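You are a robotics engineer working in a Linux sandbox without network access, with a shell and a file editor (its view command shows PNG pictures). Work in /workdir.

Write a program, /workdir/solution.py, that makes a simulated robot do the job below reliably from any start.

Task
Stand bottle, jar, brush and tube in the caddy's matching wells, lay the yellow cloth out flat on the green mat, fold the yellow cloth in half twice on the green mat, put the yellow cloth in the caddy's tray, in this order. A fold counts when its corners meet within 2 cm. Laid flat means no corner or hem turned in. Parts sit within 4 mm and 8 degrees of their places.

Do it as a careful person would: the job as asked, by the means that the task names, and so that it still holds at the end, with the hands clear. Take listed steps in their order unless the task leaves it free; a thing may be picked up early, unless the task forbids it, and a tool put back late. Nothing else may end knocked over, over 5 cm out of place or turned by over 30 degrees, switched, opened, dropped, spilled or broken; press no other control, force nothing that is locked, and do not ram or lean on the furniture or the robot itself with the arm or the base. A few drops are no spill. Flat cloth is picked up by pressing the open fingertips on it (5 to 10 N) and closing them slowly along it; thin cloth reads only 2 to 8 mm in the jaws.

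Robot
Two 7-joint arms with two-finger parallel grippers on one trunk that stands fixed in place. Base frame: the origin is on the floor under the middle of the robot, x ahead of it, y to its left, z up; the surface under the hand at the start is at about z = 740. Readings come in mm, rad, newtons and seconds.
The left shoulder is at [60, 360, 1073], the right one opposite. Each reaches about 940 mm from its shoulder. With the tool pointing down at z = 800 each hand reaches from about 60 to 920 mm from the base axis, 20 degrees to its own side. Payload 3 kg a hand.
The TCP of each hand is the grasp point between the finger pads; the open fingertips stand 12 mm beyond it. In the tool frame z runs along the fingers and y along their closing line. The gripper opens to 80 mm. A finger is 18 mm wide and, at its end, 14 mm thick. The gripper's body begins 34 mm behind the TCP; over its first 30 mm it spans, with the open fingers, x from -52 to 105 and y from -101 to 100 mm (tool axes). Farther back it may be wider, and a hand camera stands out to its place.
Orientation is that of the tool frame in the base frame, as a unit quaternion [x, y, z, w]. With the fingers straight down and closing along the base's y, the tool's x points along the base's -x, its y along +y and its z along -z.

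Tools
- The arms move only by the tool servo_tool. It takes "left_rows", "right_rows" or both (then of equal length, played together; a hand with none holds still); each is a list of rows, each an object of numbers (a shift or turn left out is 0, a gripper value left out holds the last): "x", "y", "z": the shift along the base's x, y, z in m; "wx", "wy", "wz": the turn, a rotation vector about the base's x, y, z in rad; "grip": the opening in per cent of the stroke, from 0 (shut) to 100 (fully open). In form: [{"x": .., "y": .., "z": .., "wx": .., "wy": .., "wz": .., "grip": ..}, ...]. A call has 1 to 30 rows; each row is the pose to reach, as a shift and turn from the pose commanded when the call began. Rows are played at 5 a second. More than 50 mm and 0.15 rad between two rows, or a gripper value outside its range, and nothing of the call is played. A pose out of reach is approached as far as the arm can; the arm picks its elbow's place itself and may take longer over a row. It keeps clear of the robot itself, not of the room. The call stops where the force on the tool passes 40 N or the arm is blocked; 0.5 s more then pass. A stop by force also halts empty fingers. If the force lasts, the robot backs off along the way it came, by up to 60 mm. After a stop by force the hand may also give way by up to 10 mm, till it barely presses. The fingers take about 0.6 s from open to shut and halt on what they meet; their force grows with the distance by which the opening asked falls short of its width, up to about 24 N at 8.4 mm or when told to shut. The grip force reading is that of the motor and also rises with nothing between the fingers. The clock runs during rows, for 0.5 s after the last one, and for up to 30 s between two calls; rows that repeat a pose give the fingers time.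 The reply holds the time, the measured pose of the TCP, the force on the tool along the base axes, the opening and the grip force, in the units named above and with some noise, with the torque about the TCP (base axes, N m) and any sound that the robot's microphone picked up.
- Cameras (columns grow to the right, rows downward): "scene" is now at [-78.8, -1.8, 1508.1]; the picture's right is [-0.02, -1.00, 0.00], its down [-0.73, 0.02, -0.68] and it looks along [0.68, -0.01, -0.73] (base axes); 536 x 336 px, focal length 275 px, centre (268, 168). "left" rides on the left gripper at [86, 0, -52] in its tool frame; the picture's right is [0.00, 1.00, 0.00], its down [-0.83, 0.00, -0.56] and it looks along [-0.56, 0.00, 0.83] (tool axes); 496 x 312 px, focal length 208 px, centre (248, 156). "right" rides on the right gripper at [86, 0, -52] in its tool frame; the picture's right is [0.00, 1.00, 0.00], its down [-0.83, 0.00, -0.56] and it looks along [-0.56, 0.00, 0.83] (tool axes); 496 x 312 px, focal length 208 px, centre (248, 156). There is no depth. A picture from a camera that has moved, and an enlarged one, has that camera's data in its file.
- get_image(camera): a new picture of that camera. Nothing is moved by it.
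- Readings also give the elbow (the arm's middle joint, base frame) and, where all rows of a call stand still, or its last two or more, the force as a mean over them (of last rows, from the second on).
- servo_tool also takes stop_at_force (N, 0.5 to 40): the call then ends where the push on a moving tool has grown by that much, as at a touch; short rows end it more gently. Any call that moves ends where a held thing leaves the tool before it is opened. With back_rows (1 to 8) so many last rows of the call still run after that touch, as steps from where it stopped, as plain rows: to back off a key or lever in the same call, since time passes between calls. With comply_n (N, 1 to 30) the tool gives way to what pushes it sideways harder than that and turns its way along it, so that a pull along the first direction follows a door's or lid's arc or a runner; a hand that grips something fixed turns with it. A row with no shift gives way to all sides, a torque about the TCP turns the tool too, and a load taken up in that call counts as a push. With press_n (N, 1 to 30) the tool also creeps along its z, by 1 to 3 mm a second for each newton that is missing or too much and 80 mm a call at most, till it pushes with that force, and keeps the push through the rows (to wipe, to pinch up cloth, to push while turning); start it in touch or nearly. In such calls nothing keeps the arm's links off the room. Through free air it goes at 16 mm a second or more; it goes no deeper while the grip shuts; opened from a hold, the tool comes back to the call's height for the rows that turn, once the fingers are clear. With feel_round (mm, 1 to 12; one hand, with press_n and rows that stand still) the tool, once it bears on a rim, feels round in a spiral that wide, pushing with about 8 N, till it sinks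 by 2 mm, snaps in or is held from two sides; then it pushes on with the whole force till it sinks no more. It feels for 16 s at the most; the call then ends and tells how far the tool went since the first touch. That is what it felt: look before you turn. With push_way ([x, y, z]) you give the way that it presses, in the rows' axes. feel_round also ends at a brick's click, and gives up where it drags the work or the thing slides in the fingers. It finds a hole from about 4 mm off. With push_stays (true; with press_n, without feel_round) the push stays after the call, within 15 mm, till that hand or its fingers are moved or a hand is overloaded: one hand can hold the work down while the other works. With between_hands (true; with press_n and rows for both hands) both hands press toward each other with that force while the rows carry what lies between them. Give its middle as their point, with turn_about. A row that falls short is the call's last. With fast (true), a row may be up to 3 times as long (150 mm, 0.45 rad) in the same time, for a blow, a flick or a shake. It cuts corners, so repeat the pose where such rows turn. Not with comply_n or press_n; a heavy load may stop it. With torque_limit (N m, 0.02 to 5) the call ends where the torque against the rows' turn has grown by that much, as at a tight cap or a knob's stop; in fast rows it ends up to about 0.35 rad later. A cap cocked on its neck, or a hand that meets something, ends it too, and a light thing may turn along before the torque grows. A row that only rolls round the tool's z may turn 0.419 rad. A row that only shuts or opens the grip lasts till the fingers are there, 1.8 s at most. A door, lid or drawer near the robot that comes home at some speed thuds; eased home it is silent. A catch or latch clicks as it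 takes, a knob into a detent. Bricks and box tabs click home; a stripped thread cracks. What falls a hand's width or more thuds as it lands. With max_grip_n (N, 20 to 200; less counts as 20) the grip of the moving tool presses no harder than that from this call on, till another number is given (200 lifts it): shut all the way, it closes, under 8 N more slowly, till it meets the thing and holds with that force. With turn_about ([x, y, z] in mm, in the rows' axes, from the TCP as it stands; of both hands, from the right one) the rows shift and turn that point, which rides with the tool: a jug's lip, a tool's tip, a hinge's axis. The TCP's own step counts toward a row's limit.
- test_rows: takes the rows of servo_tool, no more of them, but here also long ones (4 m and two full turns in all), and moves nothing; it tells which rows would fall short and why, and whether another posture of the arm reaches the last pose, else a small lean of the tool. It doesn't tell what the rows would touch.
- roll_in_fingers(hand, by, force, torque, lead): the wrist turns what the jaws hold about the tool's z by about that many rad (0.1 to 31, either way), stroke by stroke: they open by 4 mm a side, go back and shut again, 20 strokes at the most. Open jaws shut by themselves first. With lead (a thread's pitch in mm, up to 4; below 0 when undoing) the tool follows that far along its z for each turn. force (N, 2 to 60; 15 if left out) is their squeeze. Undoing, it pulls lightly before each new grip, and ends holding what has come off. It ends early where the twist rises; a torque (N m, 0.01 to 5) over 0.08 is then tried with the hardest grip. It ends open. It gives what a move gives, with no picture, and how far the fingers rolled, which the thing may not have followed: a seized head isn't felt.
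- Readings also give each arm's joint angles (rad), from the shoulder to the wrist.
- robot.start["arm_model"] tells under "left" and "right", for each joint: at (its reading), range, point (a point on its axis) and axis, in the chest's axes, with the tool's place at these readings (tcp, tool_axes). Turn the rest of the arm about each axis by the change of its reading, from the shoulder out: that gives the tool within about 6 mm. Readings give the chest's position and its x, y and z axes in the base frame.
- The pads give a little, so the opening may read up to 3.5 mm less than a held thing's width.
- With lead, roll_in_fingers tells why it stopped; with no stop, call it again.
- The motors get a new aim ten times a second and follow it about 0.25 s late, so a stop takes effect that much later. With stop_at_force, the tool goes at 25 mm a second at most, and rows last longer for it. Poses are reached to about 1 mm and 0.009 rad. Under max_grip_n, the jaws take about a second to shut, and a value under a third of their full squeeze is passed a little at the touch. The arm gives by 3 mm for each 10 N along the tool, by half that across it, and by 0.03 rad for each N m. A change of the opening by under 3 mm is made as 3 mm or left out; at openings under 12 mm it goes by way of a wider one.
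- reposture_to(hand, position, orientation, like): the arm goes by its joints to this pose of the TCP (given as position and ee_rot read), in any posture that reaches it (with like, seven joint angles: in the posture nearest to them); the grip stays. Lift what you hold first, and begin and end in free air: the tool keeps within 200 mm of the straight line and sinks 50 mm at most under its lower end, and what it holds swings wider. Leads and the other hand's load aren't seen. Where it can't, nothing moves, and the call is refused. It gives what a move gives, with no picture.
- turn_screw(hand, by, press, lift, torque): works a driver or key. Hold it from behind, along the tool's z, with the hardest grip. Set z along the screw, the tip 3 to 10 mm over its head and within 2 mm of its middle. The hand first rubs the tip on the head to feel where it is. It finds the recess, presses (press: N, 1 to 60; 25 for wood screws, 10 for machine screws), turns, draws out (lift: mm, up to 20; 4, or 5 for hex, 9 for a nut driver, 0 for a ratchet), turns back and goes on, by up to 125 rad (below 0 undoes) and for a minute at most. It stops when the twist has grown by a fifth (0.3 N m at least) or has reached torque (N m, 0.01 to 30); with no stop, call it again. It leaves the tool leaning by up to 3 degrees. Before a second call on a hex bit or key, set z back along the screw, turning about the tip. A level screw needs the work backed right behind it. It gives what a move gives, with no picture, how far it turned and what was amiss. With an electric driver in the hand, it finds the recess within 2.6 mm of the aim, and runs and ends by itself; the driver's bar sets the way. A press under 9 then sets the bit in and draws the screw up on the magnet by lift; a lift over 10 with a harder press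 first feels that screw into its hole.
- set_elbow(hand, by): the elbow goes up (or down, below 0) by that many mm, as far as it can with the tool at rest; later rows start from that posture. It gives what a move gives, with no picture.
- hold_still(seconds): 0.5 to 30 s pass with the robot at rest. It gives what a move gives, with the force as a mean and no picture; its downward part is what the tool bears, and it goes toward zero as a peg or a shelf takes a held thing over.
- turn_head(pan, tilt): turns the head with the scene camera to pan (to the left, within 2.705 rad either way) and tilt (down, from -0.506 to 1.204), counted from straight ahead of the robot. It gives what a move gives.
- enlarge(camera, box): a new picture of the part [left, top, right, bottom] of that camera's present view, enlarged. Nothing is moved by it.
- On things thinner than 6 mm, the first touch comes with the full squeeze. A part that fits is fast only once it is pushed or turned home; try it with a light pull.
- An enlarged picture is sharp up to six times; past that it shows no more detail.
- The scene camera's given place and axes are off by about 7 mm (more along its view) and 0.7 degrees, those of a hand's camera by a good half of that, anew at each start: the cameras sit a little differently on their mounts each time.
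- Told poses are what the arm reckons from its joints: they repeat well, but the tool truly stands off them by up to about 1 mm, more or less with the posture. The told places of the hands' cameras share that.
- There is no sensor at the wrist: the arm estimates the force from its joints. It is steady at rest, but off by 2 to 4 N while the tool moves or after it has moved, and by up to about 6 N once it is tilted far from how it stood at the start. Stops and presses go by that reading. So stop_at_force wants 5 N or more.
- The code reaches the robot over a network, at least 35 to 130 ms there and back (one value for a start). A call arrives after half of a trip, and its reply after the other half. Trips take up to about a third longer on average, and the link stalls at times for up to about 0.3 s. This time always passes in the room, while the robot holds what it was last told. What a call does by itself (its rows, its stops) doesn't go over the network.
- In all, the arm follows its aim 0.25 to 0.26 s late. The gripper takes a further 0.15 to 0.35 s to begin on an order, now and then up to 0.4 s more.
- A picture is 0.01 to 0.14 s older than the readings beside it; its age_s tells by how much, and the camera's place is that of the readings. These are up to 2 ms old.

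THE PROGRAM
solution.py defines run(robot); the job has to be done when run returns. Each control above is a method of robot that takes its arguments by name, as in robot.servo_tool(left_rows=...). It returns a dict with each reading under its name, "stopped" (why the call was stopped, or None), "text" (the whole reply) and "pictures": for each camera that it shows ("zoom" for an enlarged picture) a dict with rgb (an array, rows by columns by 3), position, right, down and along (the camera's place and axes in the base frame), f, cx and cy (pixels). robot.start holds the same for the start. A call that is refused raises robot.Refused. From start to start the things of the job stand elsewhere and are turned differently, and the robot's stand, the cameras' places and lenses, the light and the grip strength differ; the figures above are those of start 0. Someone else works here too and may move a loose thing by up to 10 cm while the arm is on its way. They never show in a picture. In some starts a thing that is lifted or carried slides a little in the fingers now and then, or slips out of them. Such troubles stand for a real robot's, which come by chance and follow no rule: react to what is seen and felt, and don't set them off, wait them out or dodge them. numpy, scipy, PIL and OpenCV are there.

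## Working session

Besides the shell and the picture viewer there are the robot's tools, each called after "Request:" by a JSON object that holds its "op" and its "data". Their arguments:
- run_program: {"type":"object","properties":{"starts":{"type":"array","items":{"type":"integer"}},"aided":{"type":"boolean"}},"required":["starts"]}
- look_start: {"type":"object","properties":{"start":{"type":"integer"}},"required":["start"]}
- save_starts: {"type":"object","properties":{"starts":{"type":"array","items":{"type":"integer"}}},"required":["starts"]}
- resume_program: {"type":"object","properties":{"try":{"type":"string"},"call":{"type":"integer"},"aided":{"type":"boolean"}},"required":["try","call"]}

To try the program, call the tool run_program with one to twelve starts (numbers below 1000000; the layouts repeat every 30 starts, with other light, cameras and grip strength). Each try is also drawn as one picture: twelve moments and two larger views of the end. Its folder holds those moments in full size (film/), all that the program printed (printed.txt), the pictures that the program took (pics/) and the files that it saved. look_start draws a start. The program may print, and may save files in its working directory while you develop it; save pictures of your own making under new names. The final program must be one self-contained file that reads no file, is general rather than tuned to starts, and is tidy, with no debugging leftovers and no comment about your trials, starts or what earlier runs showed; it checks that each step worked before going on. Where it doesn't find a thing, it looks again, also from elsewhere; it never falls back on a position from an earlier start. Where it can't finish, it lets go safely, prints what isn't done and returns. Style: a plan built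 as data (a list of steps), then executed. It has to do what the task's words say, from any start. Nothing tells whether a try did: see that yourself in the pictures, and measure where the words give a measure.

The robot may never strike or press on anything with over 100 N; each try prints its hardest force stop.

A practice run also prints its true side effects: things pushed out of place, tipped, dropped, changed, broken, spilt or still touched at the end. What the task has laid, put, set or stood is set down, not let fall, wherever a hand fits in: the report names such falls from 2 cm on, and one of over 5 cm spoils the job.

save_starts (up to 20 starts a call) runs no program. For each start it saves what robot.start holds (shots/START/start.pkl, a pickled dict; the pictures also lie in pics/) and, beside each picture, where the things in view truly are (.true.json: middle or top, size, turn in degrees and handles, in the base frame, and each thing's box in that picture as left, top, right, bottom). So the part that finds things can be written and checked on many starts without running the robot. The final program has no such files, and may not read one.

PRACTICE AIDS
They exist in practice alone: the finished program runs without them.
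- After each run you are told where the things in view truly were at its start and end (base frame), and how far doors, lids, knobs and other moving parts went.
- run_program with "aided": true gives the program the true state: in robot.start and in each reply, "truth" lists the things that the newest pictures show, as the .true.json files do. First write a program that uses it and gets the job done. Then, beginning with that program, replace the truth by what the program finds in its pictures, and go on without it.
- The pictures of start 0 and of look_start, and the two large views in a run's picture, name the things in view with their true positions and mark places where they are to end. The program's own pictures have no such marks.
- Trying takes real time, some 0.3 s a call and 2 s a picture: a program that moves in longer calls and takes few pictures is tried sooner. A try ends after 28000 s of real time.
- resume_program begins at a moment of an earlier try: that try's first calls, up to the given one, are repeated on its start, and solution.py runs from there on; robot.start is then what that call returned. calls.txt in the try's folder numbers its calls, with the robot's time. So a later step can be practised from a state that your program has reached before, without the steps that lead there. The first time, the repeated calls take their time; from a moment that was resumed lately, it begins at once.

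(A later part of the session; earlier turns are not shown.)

```bash
cd /workdir; cat src/30_items.py | sed -n 1,170p; cat dev/dbg.py
```

```text
# ---------------------------------------------------------------- the workplace

OVER_ALL = 130.0


def hand_points(p, opening):
    """Points on the gripper's body, camera and fingers in a pose."""
    bar = [(x, y) for x in np.linspace(-32, 32, 6) for y in np.linspace(-101, 101, 15)]
    stalk = [(x, y) for x in np.linspace(-52, 105, 13) for y in np.linspace(-22, 22, 4)]
    body = [(x, y, z) for x, y in bar + stalk for z in (-34, -49, -64, -85)]
    fingers = [(x, side * (opening / 2 + y), z) for x in (-9, -3, 3, 9) for side in (-1, 1)
               for y, z in (*((y, FINGERTIP) for y in np.linspace(0, 14, 5)), (17, -10), (24, -30))]
    return p[:3] + rotation(p).apply(body), p[:3] + rotation(p).apply(fingers)


def clearance(points, bodies):
    return min((body.distance(points) for body in bodies), default=np.inf)


def arm_balls(hand, p):
    """Balls, as middles and radii, that fill the gripper, the wrist and the forearm's end in a pose."""
    wrist = p[:3] - np.outer([110, 160, 210, 260], rotation(p).apply(UP))
    forearm = wrist[2] - np.outer([88, 170], towards(bearing(hand, p))) + np.outer([0, 40], UP)
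    gripper = np.vstack(hand_points(p, STROKE))
    return np.vstack([wrist, forearm, gripper]), np.r_[[58] * 4, [85] * 2, [4] * len(gripper)]


def gap_between(poses):
    (lefts, left_radii), (rights, right_radii) = (arm_balls(hand, poses[hand]) for hand in HANDS)
    return (np.linalg.norm(lefts[:, None] - rights, axis=2) - left_radii[:, None] - right_radii).min()


def parting(p, other):
    """The shift that gives a hand room from the other one, where that is close."""
    return np.clip(240 - apart(p, other), 0, 60) * unit(level(p[:3] - other[:3], 0))


class Bench:
    """The robot at its table, with what it has last seen there."""

    def __init__(self, robot):
        self.arms = Arms(robot)
        self.cameras = Cameras(self.arms)
        self.mat = self.mat_half = self.caddy = None
        self.bodies = {}

    def park(self, *hands):
        """Takes the open hands aside; one by one where they cannot go together."""
        for group in (hands, *zip(hands), *zip(hands)):
            with suppress(Setback):
                self._withdraw([hand for hand in group if not self._is_parked(hand)])
        for hand in hands:
            if self.arms.height(hand) > 100 and (self.arms.is_twisted(hand) or not self._is_parked(hand)):
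                self.arms.reposture(hand, pose(PARKING[hand], 0.0))
        if not all(map(self._is_parked, hands)):
            raise Setback("an arm cannot be taken aside")

    def _is_parked(self, hand):
        return np.linalg.norm(self.arms.position(hand) - PARKING[hand]) < 20

    def _withdraw(self, hands):
        paths = {}
        for hand in hands:
            start = self.arms.pose(hand)
            parted = shifted(start, parting(start, self.arms.position(OTHER[hand])) + max(TABLE + 70 - start[2], 0) * UP)
            raised = shifted(parted, max(TABLE + 150 - parted[2], 0) * UP)
            paths[hand] = [reaching(hand, parted), reaching(hand, raised), pose(PARKING[hand], 0.0)]
        if paths:
            self.arms.move(paths, opening=dict.fromkeys(paths, STROKE))

    def travel(self, targets, openings=None):
        """Takes empty hands to their poses, over all that stands on the table."""
        paths = {}
        for hand, target in targets.items():
            start, end = self.arms.pose(hand), target.copy()
            if apart(start, end) > 60 or abs(start[5] - end[5]) > 0.5:
                end = shifted(end, parting(end, targets[OTHER[hand]])) if OTHER[hand] in targets else end
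                start[2], end[2] = max(start[2], TABLE + OVER_ALL), max(end[2], TABLE + OVER_ALL)
            else:
                start[2] = max(start[2], min(end[2], TABLE + 60))
            paths[hand] = [start, end, target]
        self.arms.move(paths, opening=openings or dict.fromkeys(targets, STROKE), dwell=1)

    def from_rims(self, points):
        """How far each point is from the tray's walls and the row of wells, as seen from above."""
        outside = (np.abs(self.caddy.local(points) - CADDY_MIDDLE) - CADDY_HALF).max(-1)
        return np.maximum(outside, TRAY_HALF - 3 - np.abs(self.caddy.local(points)).max(-1))

    def ground(self, points):
        """The height of the caddy's floor or of the table under each point."""
        return np.where((np.abs(self.caddy.local(points) - CADDY_MIDDLE) < CADDY_HALF).all(-1), FLOOR, 0.0)

    def is_over_mat(self, points, margin=0.0):
        return bool((np.abs(self.mat.local(points)) < self.mat_half + margin).all())

    def others(self, item=None):
        return [body for body in self.bodies.values() if body.item is not item]

    def room(self, points, item=None):
        """How far the points keep from the caddy's rims and from the items but one."""
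        over_rims = np.maximum(self.from_rims(points), points[..., 2] - TABLE - RIM)
        return min(clearance(points, self.others(item)), over_rims.min())

    def look_round(self):
        """Finds the mat and the caddy, first from the head and then from the hands."""
        self.park(*HANDS)
        for pan in (None, -0.4, 0.4, 0.0):
            if pan is not None:
                self.arms.robot.turn_head(pan=pan, tilt=0.8)
            scene = self.cameras.look("scene")
            try:
                self.mat, self.mat_half = find_mat(scene)
                break
            except Setback:
                continue
        else:
            raise Setback("the green mat is not in sight")
        self._calibrate(RIGHT, self.mat.at(-50, -150, 360), self.mat.angle + np.pi / 2)
        self.survey_mat()
        self.park(RIGHT)
        near = spot_caddy(scene, self.mat.origin)
        self._calibrate(LEFT, level(near, TABLE + 270) - 50 * self.mat.u, self.mat.angle)
        self.caddy = find_caddy(self.cameras.look(LEFT), near)

    def _calibrate(self, hand, point, yaw):
        for turn in (0.0, 0.6, -0.6, 1.2):
            self.travel({hand: pose(point, yaw + turn)})
            try:
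                return self.cameras.calibrate(hand)
            except Setback:
                continue
        raise Setback(f"the {hand} camera does not show the finger pads clearly")

    def survey_mat(self):
        self.travel({RIGHT: pose(self.mat.at(-50, -150, 360), self.mat.angle + np.pi / 2)})
        self.mat, self.mat_half = find_mat(self.cameras.look(RIGHT))
        log("mat", self.mat.origin, np.degrees(self.mat.angle), self.mat_half)  #D

    def views_of(self, place, height):
        """Pictures of a place from three sides."""
        yaws, views = bearing(LEFT, place) + np.array([1.1, -0.3, -1.7]), []
        for yaw in yaws if self.arms.yaw[LEFT] > yaws[1] else yaws[::-1]:
            self.travel({LEFT: reaching(LEFT, pose(level(place, TABLE + height) - (0.5 * height - 60) * towards(yaw), yaw))})
            self.arms.unwind(LEFT)
            views.append(self.cameras.look(LEFT))
        return views

    def survey_caddy(self):
        """Finds the caddy and the items anew; looks around for what shows badly, and closely at what has strayed."""
        self.bodies, sightings, doubtful = {}, [], ITEMS
        for place in ((0, 45), (0, 300), (220, 120), (-100, 200)):
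            views = self.views_of(self.caddy.at(*place), 240)
            if not sightings:
                self.caddy = find_caddy(views[1], self.caddy.origin)
            sightings += [self._sight(item, views, self.caddy.at(*place), 300) for item in doubtful]
            best = {body.item: body for body in sorted(sightings, key=lambda body: body.score)}
            doubtful = [item for item in ITEMS if best[item].score < GOOD_SCORE]
            if not doubtful:
                break
        for item, body in best.items():
            if not body.stands or apart(body.foot, self.caddy.origin) > 220:
                best[item] = self._sight(item, self.views_of(body.middle, 170), body.middle, 120)
            if best[item].score < LEAST_SCORE:
                raise Setback(f"the {item.name} is not in sight")
        self.bodies = best

    def _sight(self, item, views, near, half):
        well = self.caddy.at(*item.well, FLOOR)
        return Body(item, well, UP) if Finder(item.top, views).fills(well) else Finder(item, views).anywhere(near, half)

import pickle, os, sys
LOG=open('log.txt','w'); SHOTS=[]; DBG={'truth':None,'n':0}
def log(*a): print(*[np.round(x,1).tolist() if isinstance(x,np.ndarray) else round(float(x),2) if isinstance(x,(float,np.floating)) else x for x in a],file=LOG,flush=True)
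CALLS=open('trace.txt','w')
def trace(arms,rows,options):
    R=arms.readings
    print(R['time'],len(next(iter(rows.values()))),options or '',*[f"{h[0]} {R[h+'_position']} F{R[h+'_wrist_force']} w{R[h+'_gripper_width']} g{R[h+'_grip_force']}" for h in rows],R['stopped'] or '',file=CALLS,flush=True)
    if R['stopped']: log('STOP',R['time'],R['stopped'][:90])
    elif 'short' in R['text']: log('TEXT',R['time'],[l for l in R['text'].splitlines() if 'short' in l][0][:250])
def keep(arms,camera,view):
    DBG['n']+=1; os.makedirs('views',exist_ok=True)
    pickle.dump(dict(rgb=view.rgb.astype(np.uint8),hidden=view.hidden>0,position=view.position,right=view.axes[0],down=view.axes[1],along=view.axes[2],f=view.focal,cx=view.centre[0],cy=view.centre[1],white=view.white,cam=camera,truth=DBG['truth'],
        state={k:v for k,v in arms.readings.items() if k not in('pictures','text','arm_model')}),open('views/%03d.pkl'%DBG['n'],'wb'))
class Spy:
    def __init__(s,r): s._r=r; s.start=r.start; s.Refused=r.Refused; DBG['truth']=r.start.get('truth')
    def __getattr__(s,k):
        f=getattr(s._r,k)
        def g(**a):
            rep=f(**a)
            if k in('get_image','enlarge'): DBG['truth']=rep.get('truth')
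            return rep
        return g
def true(name):
    t=_true(name)
    return t if t is None or 'cloth' in name or 'tray' in name else {k:t[k] for k in('centre','tilt','yaw')}
def _true(name):
    for t in DBG['truth'] or []:
        if name in t['name']: return t
def true_cloth(mat,tag=''):
    t=true('yellow cloth')
    if t: c=np.array(t['own_corners']); log('  TRUE',tag,'#%d'%DBG['n'],np.c_[mat.local(c),c[:,2]-740].round().astype(int).tolist(),t['lies_open'],t['top_z']-740); return c
def save(name,im): cv2.imwrite(name+'.png',np.clip(im,0,255).astype(np.uint8)[...,::-1] if im.ndim==3 else np.clip(im,0,255).astype(np.uint8))
import traceback
def meet(tc):
    d=np.linalg.norm(tc[:,None]-tc[None],axis=2); return np.sort([d[i,j] for i in range(4) for j in range(i)]).round()
def shape(f):
    m=f.bench.mat; t=true('yellow cloth'); tc=np.array(t['own_corners']) if t else None
    try: c=f.cloth.quadrilateral()
    except Setback: log(' shape none',round(f.cloth.area/100)); return
    c=np.roll(c,-np.argmin(c@(m.u+m.v)),0)
    off=np.linalg.norm(c[:,None,:2]-tc[None,:,:2],axis=2).min(1) if t else np.zeros(0)
    log(' shape',m.local(c).round(),'sides',np.linalg.norm(c-np.roll(c,-1,0),axis=1).round(),'stray',round(f.cloth.strays(c)),'gaps',f.cloth.gaps(c).round(),'trueoff',off.round(),'meet',meet(tc) if t else [],'area',round(f.cloth.area/100))
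def setback(name,e):
    log('SETBACK',DBG['bench'].arms.readings['time'],name[:22],':',str(e)[:70],[fr.name for fr in traceback.extract_tb(sys.exc_info()[2])][1:4])
def done(name,arms): log('DONE',arms.readings['time'],name)
def prepare(robot):
    DBG['sid']=start_id(robot); globals().update(VARIANT(DBG['sid'])); log('VARIANT',DBG['sid'],VARIANT(DBG['sid'])); return Spy(robot)
def trimmed(plan,bench,folding):
    DBG['bench']=bench
    return [s for s in plan if (ITEMS_TOO or 'well' not in s.name) and (CLOTH_TOO or 'cloth' not in s.name)]
def swing_test(f,samples):
    if not SWING or DBG.get('swung'): return
    DBG['swung']=1; f.arms.follow({h:p[:3] for h,p in samples.items()},fast=True); log('SWING t0',f.arms.readings['time'])
    for k in range(10):
        r=f.arms.robot.get_image(camera='scene'); t=true('yellow cloth')
        if t: c=np.array(t['own_corners']); c=c[np.argsort(c[:,2])[:2]]; log('SWING',r.get('time'),f.bench.mat.local(c)[:,1].round(),(c[:,2]-740).round())
    f.arms.move({h:p[0] for h,p in samples.items()},step=15,gently=True); f.arms.rest(3.0)
SWING=False; ITEMS_TOO=True; CLOTH_TOO=True
def VARIANT(s): return {}
def shake_test(f,lane,span): pass
SKIP=()
def trimmed(plan,bench,folding):
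    DBG['bench']=bench
    for s in plan:
        if any(s.name.startswith(k) if k[-1]!='$' else s.name==k[:-1] for k in SKIP):
            def once(s=s,act=s.act): s.act=act
            s.act=once
    return [s for s in plan if (ITEMS_TOO or 'well' not in s.name) and (CLOTH_TOO or 'cloth' not in s.name)]
FROM=None; TRIES=1
def trimmed(plan,bench,folding):
    DBG['bench']=bench
    if FROM:
        i=[s.name for s in plan].index(FROM); rest=[replace(s,tries=TRIES,builds_on_last=False) for s in plan[i:-1]]
        return [plan[0],plan[5]]+rest
    return [s for s in plan if (ITEMS_TOO or 'well' not in s.name) and (CLOTH_TOO or 'cloth' not in s.name)]
def close_ups(f,hand,k):
    c=f.corners(f.cloth)[k]; f.cameras.look(hand,circle(c,45)); true_cloth(f.bench.mat,'closeup')
LOOPS=0
_trimmed=trimmed
def trimmed(plan,bench,folding):
    p=_trimmed(plan,bench,folding)
    return p+[replace(s) for k in range(LOOPS) for s in plan[5:10]]
```

```bash
cd /workdir; cat dev/lay.py dev/f1.py dev/f2.py dev/vc.py dev/off.py; python dev/lay.py 044 | cut -c1-260 | head -150
```

```text
# dev/lay.py RUN: actions and, per survey, area + corner offsets (^ over, _ under)
import sys,re,glob,ast,numpy as np
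for run in sys.argv[1:2]:
  for d in sorted(glob.glob(f'/workdir/runs/{run}_*'),key=lambda d:int(re.findall(r'start(\d+)',d)[0])):
    if sys.argv[2:] and re.findall(r'start(\d+)',d)[0] not in sys.argv[2:]: continue
    o=[];tc=None;new=False;n=''
    for l in open(d+'/log.txt'):
        w=l.split()
        if l.startswith('ACT'): o.append(w[1].upper() if 'iron' not in l else 'i'+w[1][-1]); new=True
        elif 'TRUE survey' in l: tc=np.array(ast.literal_eval(re.search(r'\[\[.*\]\]',l)[0])); n=w[2]
        elif l.startswith(' shape') and new:
            new=False; a=int(w[-1]); t=f'{n}:{a}'
            if l.startswith(' shape [') and a>480:
                q=np.array(ast.literal_eval(re.search(r'\[\[.*?\]\]',l)[0])); D=np.linalg.norm(tc[:,None,:2]-q[None],axis=2)
                t+=''.join(' %s%s%d'%('abcd'[k],'^' if tc[D[:,k].argmin(),2]>2 else '_',D[:,k].min()) for k in (range(2) if 'FLIP' in [x for x in o if x[0] not in '[i'][-1:] else range(4)) if D[:,k].min()>14)
            o.append('['+t+']')
        elif l.startswith('STOP') and '40 N' in l: o.append('**40N@'+w[1])
        elif l.startswith('SETBACK') and 'check_' not in l: o.append('!'+l.split(' : ')[1][:22].replace(' ','_'))
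        elif l.startswith('DONE') and 'cloth' in l and 'find' not in l: o.append('=%s@%.0f\n    '%({'lay':'FLAT','put':'TRAY'}.get(w[2],'FOLD2' if 'again' in l else 'FOLD1'),float(w[1])))
    print(d.split('start')[-1]+':',' '.join(o))
# fold results by layer
import sys,re,glob,ast,numpy as np
np.set_printoptions(precision=0,suppress=True)
T=lambda l:np.array(ast.literal_eval(re.search(r'\[\[.*\]\]',l)[0]))
for run in sys.argv[1:]:
  for d in sorted(glob.glob(f'/workdir/runs/{run}_*')):
    L=open(d+'/log.txt').read().splitlines()
    for i,l in enumerate(L):
        if l.startswith('DONE') and 'flat' in l:
            j=max(k for k in range(i) if 'TRUE survey' in L[k]); t=T(L[j]); sh=[x for x in L[j:i] if x.startswith(' shape [')][0]
            q=np.array(ast.literal_eval(re.search(r'\[\[.*?\]\]',sh)[0])); o=np.linalg.norm(q[:,None]-t[None,:,:2],axis=2).argmin(1)
            s=[x for x in L[i:] if 'TRUE survey' in x]; p=[x.split() for x in L[i:] if x.startswith(' pinch')][:2]
            if not s: continue
            f=T(s[0])[o]; t=t[o]
            print(d.split('/')[-1],'flat',*[str(x) for x in (t-np.c_[q,[0]*4]).astype(int).tolist()],'| top-bottom L',f[0]-f[3],'R',f[1]-f[2],'vmin',f[:,1].min(),s[0].split()[2])
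# dev/f2.py RUNS: true corners through each second fold
import sys,re,glob,ast,numpy as np
for run in sys.argv[1:]:
  for d in sorted(glob.glob(f'/workdir/runs/{run}_*')):
    T=open(d+'/log.txt').read()
    for part in re.split(r'DONE [\d.]+ fold the cloth in half\n',T)[1:]:
        part=re.split(r'\nDONE|\nSETBACK',part)[0]; print('==',d.split('/')[-1],re.findall(r' pinch (\w)\w+ \S+ \[.*?\] (\S+) lean (\S+) z \S+ w (\S+)',part))
        seen=set()
        for tag,n,c in re.findall(r'TRUE (\w+) (#\d+) (\[\[.*\]\])',part):
            if tag not in seen and tag not in('closeup',): seen.add(tag); print('  ',tag,n,c.replace(' ',''))
# dev/vc.py RUN cols size start:n,n ...  views cropped to the cloth, true corners marked
import sys; sys.path.insert(0,'/workdir/dev')
from off import *
run,cols,w=sys.argv[1],int(sys.argv[2]),int(sys.argv[3]); ims=[]
for a in sys.argv[4:]:
    s,ns=a.split(':')
    for n in ns.split(','):
        v=load(glob.glob(f'/workdir/runs/{run}_start{s}')[0]+'/views/%03d.pkl'%int(n)); t=true(v,'yellow cloth')
        y=largest_patch(ndimage.binary_dilation((v.tones[...,1]-v.tones[...,2]>.6)&(v.tones[...,1]<.55),iterations=2)); r,c=np.nonzero(y)
        if len(r)==0: r,c=np.array([0,300]),np.array([0,480])
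        m=np.array([c.min()+c.max(),r.min()+r.max()])/2; k=w/(1.12*max(np.ptp(r),np.ptp(c))+8)
        im=np.ascontiguousarray(np.clip(cv2.warpAffine(v.rgb,np.array([[k,0,w/2-k*m[0]],[0,k,w/2-k*m[1]]],float),(w,w),flags=cv2.INTER_CUBIC),0,255).astype(np.uint8))
        if t:
            for p in v.project(np.array(t['own_corners'])): cv2.circle(im,tuple(int(x) for x in (p-.5-m)*k+w/2),3,(255,0,0),-1)
        cv2.putText(im,f"{s} #{n}",(4,16),0,.5,(255,0,255),2); ims.append(im)
tile(ims,cols)
# offline helpers: from off import *
import glob,pickle,os,sys
_src=''.join(open(f).read() for f in sorted(glob.glob('/workdir/src/*.py')))
exec(_src)
np.set_printoptions(precision=1,suppress=True,linewidth=170)
def log(*a): pass
def load(f,white=None):
    p=pickle.load(open(f,'rb')); v=View(p,0,p.get('white',white)); v.hidden=p['hidden'].astype(np.float32); v.truth=p['truth']; v.state=p['state']; v.cam=p['cam']; return v
def true(v,name):
    for t in v.truth or []:
        if name in t['name']: return t
def save(name,im): cv2.imwrite('/workdir/tmp/'+name+'.png',np.clip(im,0,255).astype(np.uint8)[...,::-1] if im.ndim==3 else np.clip(im,0,255).astype(np.uint8))
def tile(ims,cols,name='s',w=None):
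    ims=[np.dstack([i]*3) if i.ndim==2 else i for i in ims]
    if w: ims=[cv2.resize(np.float32(i),(w,int(w*i.shape[0]/i.shape[1])),interpolation=cv2.INTER_AREA if w<i.shape[1] else cv2.INTER_CUBIC) for i in ims]
    H=max(i.shape[0] for i in ims); W=max(i.shape[1] for i in ims); out=np.zeros((H*-(-len(ims)//cols),W*cols,3))
    for k,i in enumerate(ims): out[k//cols*H:k//cols*H+i.shape[0],k%cols*W:k%cols*W+i.shape[1]]=i
    save(name,out)
0: SPREAD !an_arm_fell_short_of_i [#42:276] SPREAD !a_tip_of_the_cloth_lie [#52:555 c_105 d_52] NEAR [#60:848 d_17] =FLAT@409
     =FOLD1@448
     UNTIDY !the_cloth_lies_out_of_ [#78:376] SPREAD !a_tip_of_the_cloth_lie [#89:190] SPREAD [#101:550 b^22 c^48 d^17] NEAR [#109:831 d^17] =FLAT@684
     =FOLD1@726
     =FOLD2@765
     =TRAY@819
     SPREAD !a_tip_of_the_cloth_lie [#156:196] SPREAD [#172:516 a_50 b_42 c_29 d^26]
1: SPREAD [#45:589 a^20 b_25 c_82 d^25] NEAR [#53:750 a_21 d^43] in !an_arm_fell_short_of_i [#55:750 a_21 d^43] NEAR [#61:764 a_27 d^35] in [#67:771 a_24 d_38] SIDE !the_cloth_lies_out_of_ [#71:770 a_24 d_37] NEAR !the_cloth_lies_out_of_ [#75:771 a_24 d_38] NE
2: !the_bottle_met_the_rim !the_bottle_does_not_st !stopped_in_row_4_(left SPREAD [#53:493] NEAR [#59:745 a^17 d_63] in !an_arm_fell_short_of_i [#62:770 d_56] NEAR [#70:800 a^14 d_41] in !an_arm_fell_short_of_i [#73:802 d_41] NEAR [#81:787 a^18 d_54] in !an_ar
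     =FOLD1@748
     =FOLD2@792
     =TRAY@848
     SPREAD !a_tip_of_the_cloth_lie [#150:523] SPREAD [#162:639 a^51 c_138 d^37]
3: SPREAD [#45:680 b_17 c^89] NEAR [#51:771 d^44] in !an_arm_fell_short_of_i [#55:784 d^36] NEAR [#61:860] =FLAT@433
     =FOLD1@475
     UNTIDY !the_cloth_is_no_longer [#79:397] SPREAD [#97:612 a_38 b^34 c_70] NEAR [#103:828 a_38] in [#106:839 a_34] SIDE [#112:842 b_15] =FLAT@716
     =FOLD1@758
     UNTIDY !the_cloth_lies_out_of_ [#130:386] SPREAD [#149:322] SPREAD [#161:324]
4: SPREAD [#43:620 a_24 b_33 c_116] NEAR [#49:854] =FLAT@300
     =FOLD1@341
     UNTIDY !the_cloth_lies_out_of_ [#67:396] SPREAD !a_tip_of_the_cloth_lie [#82:680 b_59 c_25 d_41] SPREAD [#94:464] SPREAD [#108:569] NEAR [#116:837 c^14] =FLAT@685
     =FOLD1@723
     SPREAD [#158:419] SPREAD [#172:385] SPREAD **40N@1060.1 [#184:593 a^33 b_21 c_52 d^38]
5: SPREAD [#43:530] NEAR [#49:821 c_36] in !an_arm_fell_short_of_i [#53:839 c_36] NEAR [#59:841 c_35] in [#63:824 c_40] SIDE [#69:848 d_38] in [#74:820 d_35] FLIP [#81:546 a^28] NEAR [#91:830] in !an_arm_fell_short_of_i [#93:829] SPREAD [#105:515] NEAR [#113:7
     =FOLD1@980
     =FOLD2@1021
    
7: SPREAD [#43:646] NEAR [#49:743 b_14 c_39 d_27] in !an_arm_fell_short_of_i [#51:743 b_15 c_39 d_28] SPREAD [#63:455] NEAR [#71:819] in !an_arm_fell_short_of_i [#73:819] NEAR [#81:827] in !an_arm_fell_short_of_i [#83:826] NEAR [#91:832] =FLAT@643
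     SPREAD [#119:665 b^18 c_112 d^29] NEAR [#127:804 a_15 d^43] in !an_arm_fell_short_of_i [#129:804 a_16 d^43] SPREAD [#142:352] SPREAD [#154:384]
8: SPREAD [#43:486] NEAR [#51:792 a^14 c_34] in !an_arm_fell_short_of_i [#53:792 a^14 c_34] NEAR [#61:805 c_37] in !an_arm_fell_short_of_i [#63:806 a^14 c_37] NEAR [#69:775 b_34 c_52] in !an_arm_fell_short_of_i [#71:776 b_33 c_52] NEAR [#79:739 b_16 c_59] in !
9: SPREAD [#43:517] SPREAD [#55:602 c_150 d_43] NEAR [#63:800 a^17] in [#70:809] FLIP [#75:548] NEAR [#85:827 d_47] in [#89:826 d_38] SIDE [#97:837] =FLAT@678
     =FOLD1@719
     =FOLD2@761
     UNTIDY UNTIDY [#117:260] =TRAY@847
     SPREAD !a_tip_of_the_cloth_lie [#154:490 b^40 c^95 d^30] SPREAD [#166:472]
13: SPREAD [#45:567] NEAR [#51:811 a^18 c_58 d_14] in !an_arm_fell_short_of_i [#54:835 c_56] NEAR [#60:846 c_52] in [#62:845 c_51] SIDE [#70:847 d_23] in [#73:837 d_22] SIDE [#79:852] in [#82:853] =FLAT@591
     =FOLD1@637
     =FOLD2@682
     =TRAY@740
     SPREAD [#141:334] SPREAD [#153:486 b^59 c^74]
17: SPREAD [#43:576] NEAR [#49:829] in [#55:824] SIDE [#61:838 a^14] =FLAT@417
     =FOLD1@461
     =FOLD2@504
     =TRAY@557
     SPREAD [#117:605 b_38 c_107 d^45] NEAR [#127:751 a_22 c_68 d_67] in [#133:806 c_49] FLIP [#140:552] NEAR [#148:845] =FLAT@918
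     =FOLD1@960
     UNTIDY !the_cloth_lies_out_of_ [#166:383]
24: SPREAD [#43:359] SPREAD [#56:538 b^72 c_110 d^51] SPREAD [#72:677 b_16 c_47 d^16] NEAR [#78:844 c_52] in [#81:830 c_48] FLIP [#86:578] NEAR [#96:819 c^38] in [#101:815] SIDE [#107:857 c^18] =FLAT@774
     =FOLD1@817
     SPREAD !a_tip_of_the_cloth_lie [#144:293] SPREAD !a_tip_of_the_cloth_lie [#149:203] SPREAD !a_tip_of_the_cloth_lie [#154:160]
```

```bash
cd /workdir; python dev/f1.py 044 038; python dev/f2.py 044
```

```text
044_start0 flat [8, -6, 2] [-2, -1, 1] [0, -5, 1] [3, -17, 1] | top-bottom L [ 4 -2  1] R [-2 16  2] vmin -171 #68
044_start0 flat [1, -1, 4] [-4, -2, 1] [1, -7, 8] [6, -16, 18] | top-bottom L [-1 24  6] R [-7 -6  1] vmin -184 #117
044_start13 flat [9, -2, 1] [3, -1, 6] [5, -10, 12] [4, -4, 7] | top-bottom L [ 18 -14   0] R [13  4  5] vmin -171 #90
044_start17 flat [11, 9, 15] [7, 2, 2] [1, 1, 5] [-2, 3, 2] | top-bottom L [ 0  2 16] R [-8 -6  5] vmin -172 #69
044_start17 flat [2, 0, 5] [0, 7, 7] [-1, -1, 17] [-1, 4, 5] | top-bottom L [ 2 -3  3] R [-6 -2 13] vmin -172 #156
044_start2 flat [11, -3, 15] [-2, -6, 9] [-4, -4, 1] [9, -4, 1] | top-bottom L [11 -3 11] R [-2 -5  9] vmin -173 #107
044_start24 flat [11, -3, 4] [4, 0, 5] [-8, -17, 3] [0, -6, 9] | top-bottom L [ 17 -33   3] R [15 -1  6] vmin -188 #115
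044_start3 flat [6, 1, 2] [1, 5, 6] [-3, -1, 1] [4, -3, 16] | top-bottom L [ 3 -3  4] R [ 2 -3  3] vmin -169 #69
044_start3 flat [2, -6, 7] [-3, 15, 1] [-8, -2, 16] [-4, -8, 4] | top-bottom L [-11  13   4] R [-12  -2   2] vmin -171 #120
044_start4 flat [1, 5, 9] [0, 4, 1] [-2, -2, 1] [0, -6, 6] | top-bottom L [12 -7 12] R [ 3 -1  0] vmin -172 #57
044_start4 flat [1, -5, 1] [-6, 1, 5] [-5, -14, 18] [-6, -2, 1] | top-bottom L [ 19 -14  -5] R [14  1  3] vmin -176 #124
044_start5 flat [-1, 3, 2] [-1, 6, 7] [4, 5, 3] [3, 2, 7] | top-bottom L [ 3 -2  2] R [-2 15 10] vmin -175 #140
044_start7 flat [7, 5, 1] [-2, 6, 15] [4, 3, 1] [-5, -2, 8] | top-bottom L [ 2 -3 -4] R [ 5 -1  9] vmin -162 #99
044_start9 flat [1, 7, 1] [-3, 3, 14] [-4, -1, 5] [-5, -5, 1] | top-bottom L [7 1 0] R [ 0  1 16] vmin -170 #105
038_start1 flat [5, -4, 3] [2, 0, 6] [-13, -7, 12] [3, -4, 1] | top-bottom L [ 7 -8 -6] R [ 8 -2  7] vmin -173 #77
038_start13 flat [-1, 0, 4] [2, 1, 1] [5, -4, 6] [13, -21, 16] | top-bottom L [-2 -5  7] R [-4 -4  3] vmin -170 #86
038_start17 flat [3, 0, 8] [-1, 4, 5] [1, 4, 1] [1, 1, 2] | top-bottom L [ 14 -11   6] R [10 -1  4] vmin -174 #59
038_start17 flat [6, 2, 4] [-2, 6, 1] [2, 3, 1] [-3, -2, 5] | top-bottom L [ 6 -6  1] R [4 0 2] vmin -171 #93
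038_start3 flat [3, 7, 14] [6, 8, 5] [-1, 1, 1] [-3, -3, 5] | top-bottom L [10  0 13] R [3 0 7] vmin -168 #62
038_start5 flat [-3, 2, 6] [3, 2, 7] [-1, 0, 1] [1, -5, 14] | top-bottom L [ 0 -2  5] R [-1 -6  6] vmin -175 #79
038_start7 flat [-6, 7, 3] [5, 3, 5] [2, 0, 1] [-3, 3, 1] | top-bottom L [ 7 -3  3] R [ 2 -1  6] vmin -173 #64
038_start7 flat [-7, 0, 5] [1, 10, 1] [4, -1, 3] [2, 3, 4] | top-bottom L [-8 -1  4] R [-12   3   2] vmin -170 #128
038_start9 flat [-4, 3, 5] [-4, 2, 4] [-3, 3, 5] [0, -4, 14] | top-bottom L [-1 21  7] R [-7 -1  5] vmin -169 #64
038_start9 flat [-3, -1, 6] [2, 3, 1] [-5, -1, 10] [1, -5, 3] | top-bottom L [-5 -7  6] R [-5 -3  4] vmin -177 #129
== 044_start0 [('l', '70.0', '0.1', '3.8'), ('r', '70.0', '0.36', '8.6')]
   aim #73 [[-297,-171,4],[-301,-169,3],[-6,-163,1],[-8,-147,3]]
   pinched #75 [[-266,-174,3],[-272,-171,4],[-34,-157,1],[-38,-144,3]]
== 044_start0 [('l', '70.0', '0.1', '3.4'), ('r', '70.0', '0.36', '3.8')]
   aim #122 [[-303,-184,1],[-304,-160,7],[-14,-170,2],[-7,-164,1]]
   pinched #124 [[-267,-187,1],[-272,-156,5],[-50,-170,2],[-45,-166,1]]
   lifted #125 [[-151,-187,69],[-191,-168,58],[-146,-175,50],[-170,-162,42]]
   preedge #126 [[-76,-251,65],[-94,-286,60],[-89,-243,50],[-99,-272,44]]
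   drawn #127 [[-71,-148,1],[-99,-154,10],[-89,-148,4],[-98,-160,9]]
   survey #129 [[-75,-146,1],[-104,-151,11],[-91,-146,5],[-100,-156,9]]
== 044_start13 [('l', '70.0', '0.1', '3.8'), ('r', '70.0', '0.36', '4.3')]
   aim #95 [[-7,-163,6],[-20,-167,1],[-315,-157,1],[-297,-171,1]]
   pinched #97 [[-41,-162,6],[-55,-166,1],[-285,-156,1],[-268,-168,1]]
   lifted #98 [[-154,-154,36],[-172,-160,46],[-176,-162,45],[-177,-168,66]]
   preedge #99 [[-109,-246,35],[-100,-261,45],[-98,-268,44],[-88,-266,67]]
   drawn #100 [[-95,-155,1],[-89,-145,6],[-92,-157,5],[-81,-139,1]]
   survey #102 [[-95,-152,1],[-89,-143,6],[-91,-155,4],[-81,-138,1]]
== 044_start17 [('l', '70.0', '0.1', '3.8'), ('r', '70.0', '0.36', '4.2')]
   aim #74 [[-303,-170,17],[-15,-168,6],[-7,-162,1],[-303,-172,1]]
   pinched #76 [[-281,-169,15],[-49,-169,6],[-41,-162,1],[-279,-172,1]]
   lifted #77 [[-196,-165,53],[-157,-171,49],[-165,-158,31],[-170,-164,41]]
   preedge #78 [[-102,-283,51],[-93,-242,50],[-107,-249,31],[-100,-256,41]]
   drawn #79 [[-90,-159,16],[-87,-139,1],[-101,-166,1],[-95,-160,1]]
   survey #81 [[-91,-153,19],[-86,-139,1],[-100,-164,1],[-93,-157,2]]
== 044_start17 [('l', '70.0', '0.1', '3.8'), ('r', '70.0', '0.36', '10.5')]
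   aim #161 [[-8,-165,1],[-304,-169,1],[-302,-172,4],[-14,-167,14]]
   pinched #163 [[-25,-153,1],[-282,-165,1],[-281,-167,4],[-32,-153,13]]
== 044_start2 [('l', '70.0', '0.1', '3.5'), ('r', '70.0', '0.36', '3.8')]
   aim #112 [[-309,-165,9],[-298,-168,20],[-18,-173,10],[-16,-168,1]]
   pinched #114 [[-281,-168,8],[-268,-171,18],[-45,-168,10],[-45,-165,1]]
   lifted #115 [[-187,-168,44],[-204,-177,75],[-144,-163,37],[-162,-154,30]]
   preedge #116 [[-92,-271,43],[-83,-289,75],[-102,-223,39],[-107,-240,32]]
   drawn #117 [[-86,-156,8],[-81,-138,17],[-100,-161,1],[-104,-164,3]]
   survey #119 [[-95,-165,9],[-88,-148,17],[-109,-169,1],[-113,-172,3]]
== 044_start24 [('l', '70.0', '0.1', '3.1'), ('r', '70.0', '0.36', '3.8')]
   aim #120 [[-316,-155,1],[-299,-188,4],[-8,-168,15],[-23,-167,9]]
   pinched #122 [[-281,-162,1],[-262,-192,4],[-32,-162,14],[-47,-163,10]]
   lifted #123 [[-160,-165,41],[-169,-187,62],[-140,-160,30],[-150,-152,38]]
   preedge #124 [[-97,-256,41],[-82,-261,59],[-106,-239,30],[-111,-244,40]]
   drawn #125 [[-88,-155,6],[-63,-139,4],[-94,-153,1],[-99,-155,1]]
   survey #127 [[-88,-153,6],[-64,-136,4],[-94,-148,1],[-99,-150,1]]
== 044_start3 [('l', '70.0', '0.1', '11.5'), ('r', '70.0', '0.36', '4.6')]
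   aim #74 [[-309,-166,1],[-16,-164,6],[-14,-167,9],[-306,-169,5]]
   pinched #76 [[-279,-170,1],[-43,-167,8],[-56,-181,5],[-261,-177,6]]
== 044_start3 [('l', '70.0', '0.1', '8.0'), ('r', '70.0', '0.36', '3.7')]
   aim #125 [[-14,-165,1],[-26,-167,3],[-318,-158,5],[-307,-171,1]]
   pinched #127 [[-35,-165,1],[-55,-170,2],[-289,-166,5],[-286,-171,1]]
== 044_start4 [('l', '70.0', '0.1', '10.5'), ('r', '70.0', '0.36', '4.0')]
   aim #62 [[-316,-165,1],[-304,-172,13],[-17,-171,1],[-20,-170,1]]
   pinched #64 [[-296,-161,1],[-273,-171,10],[-43,-166,2],[-44,-164,1]]
== 044_start4 [('l', '70.0', '0.1', '4.0'), ('r', '70.0', '0.36', '3.8')]
   aim #129 [[0,-168,4],[-291,-176,1],[-310,-162,6],[-14,-169,1]]
   pinched #131 [[-27,-160,4],[-258,-180,1],[-278,-170,6],[-37,-163,1]]
   lifted #132 [[-137,-154,33],[-179,-178,64],[-164,-159,28],[-155,-132,32]]
   preedge #133 [[-113,-235,33],[-81,-281,67],[-99,-261,31],[-137,-252,34]]
   drawn #134 [[-102,-165,1],[-74,-142,1],[-95,-174,6],[-113,-168,4]]
   survey #136 [[-102,-164,1],[-75,-141,1],[-95,-173,6],[-114,-167,4]]
== 044_start5 [('l', '70.0', '0.1', '3.7'), ('r', '70.0', '0.36', '4.8')]
   aim #145 [[-298,-175,3],[-301,-173,1],[-6,-158,6],[-8,-143,16]]
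   pinched #147 [[-252,-186,3],[-270,-177,1],[-41,-173,5],[-41,-159,14]]
   lifted #148 [[-160,-176,62],[-166,-165,43],[-148,-179,43],[-141,-170,49]]
   preedge #149 [[-86,-262,60],[-98,-268,41],[-75,-247,46],[-87,-236,52]]
   drawn #150 [[-71,-144,4],[-85,-161,5],[-69,-150,1],[-72,-141,1]]
   survey #152 [[-78,-142,7],[-88,-156,7],[-71,-148,3],[-74,-139,1]]
== 044_start9 [('l', '70.0', '0.1', '4.4'), ('r', '70.0', '0.36', '4.2')]
   aim #110 [[-21,-169,17],[-308,-165,5],[-315,-166,5],[-21,-170,1]]
   pinched #112 [[-44,-170,15],[-271,-170,4],[-284,-173,6],[-45,-170,1]]
   lifted #113 [[-153,-172,38],[-185,-167,62],[-190,-175,42],[-174,-167,28]]
   preedge #114 [[-90,-235,39],[-90,-276,65],[-84,-272,42],[-96,-253,27]]
   drawn #115 [[-84,-159,1],[-83,-141,4],[-78,-157,7],[-93,-168,3]]
   survey #117 [[-86,-154,1],[-83,-137,4],[-79,-153,7],[-95,-163,3]]
```

```bash
cd /workdir; python dev/vc.py 044 5 380 0:117,129 13:90,102 17:69,81 2:107,119 24:115,127 4:124,136 9:105,117 5:152
```

```text
(no output)
```

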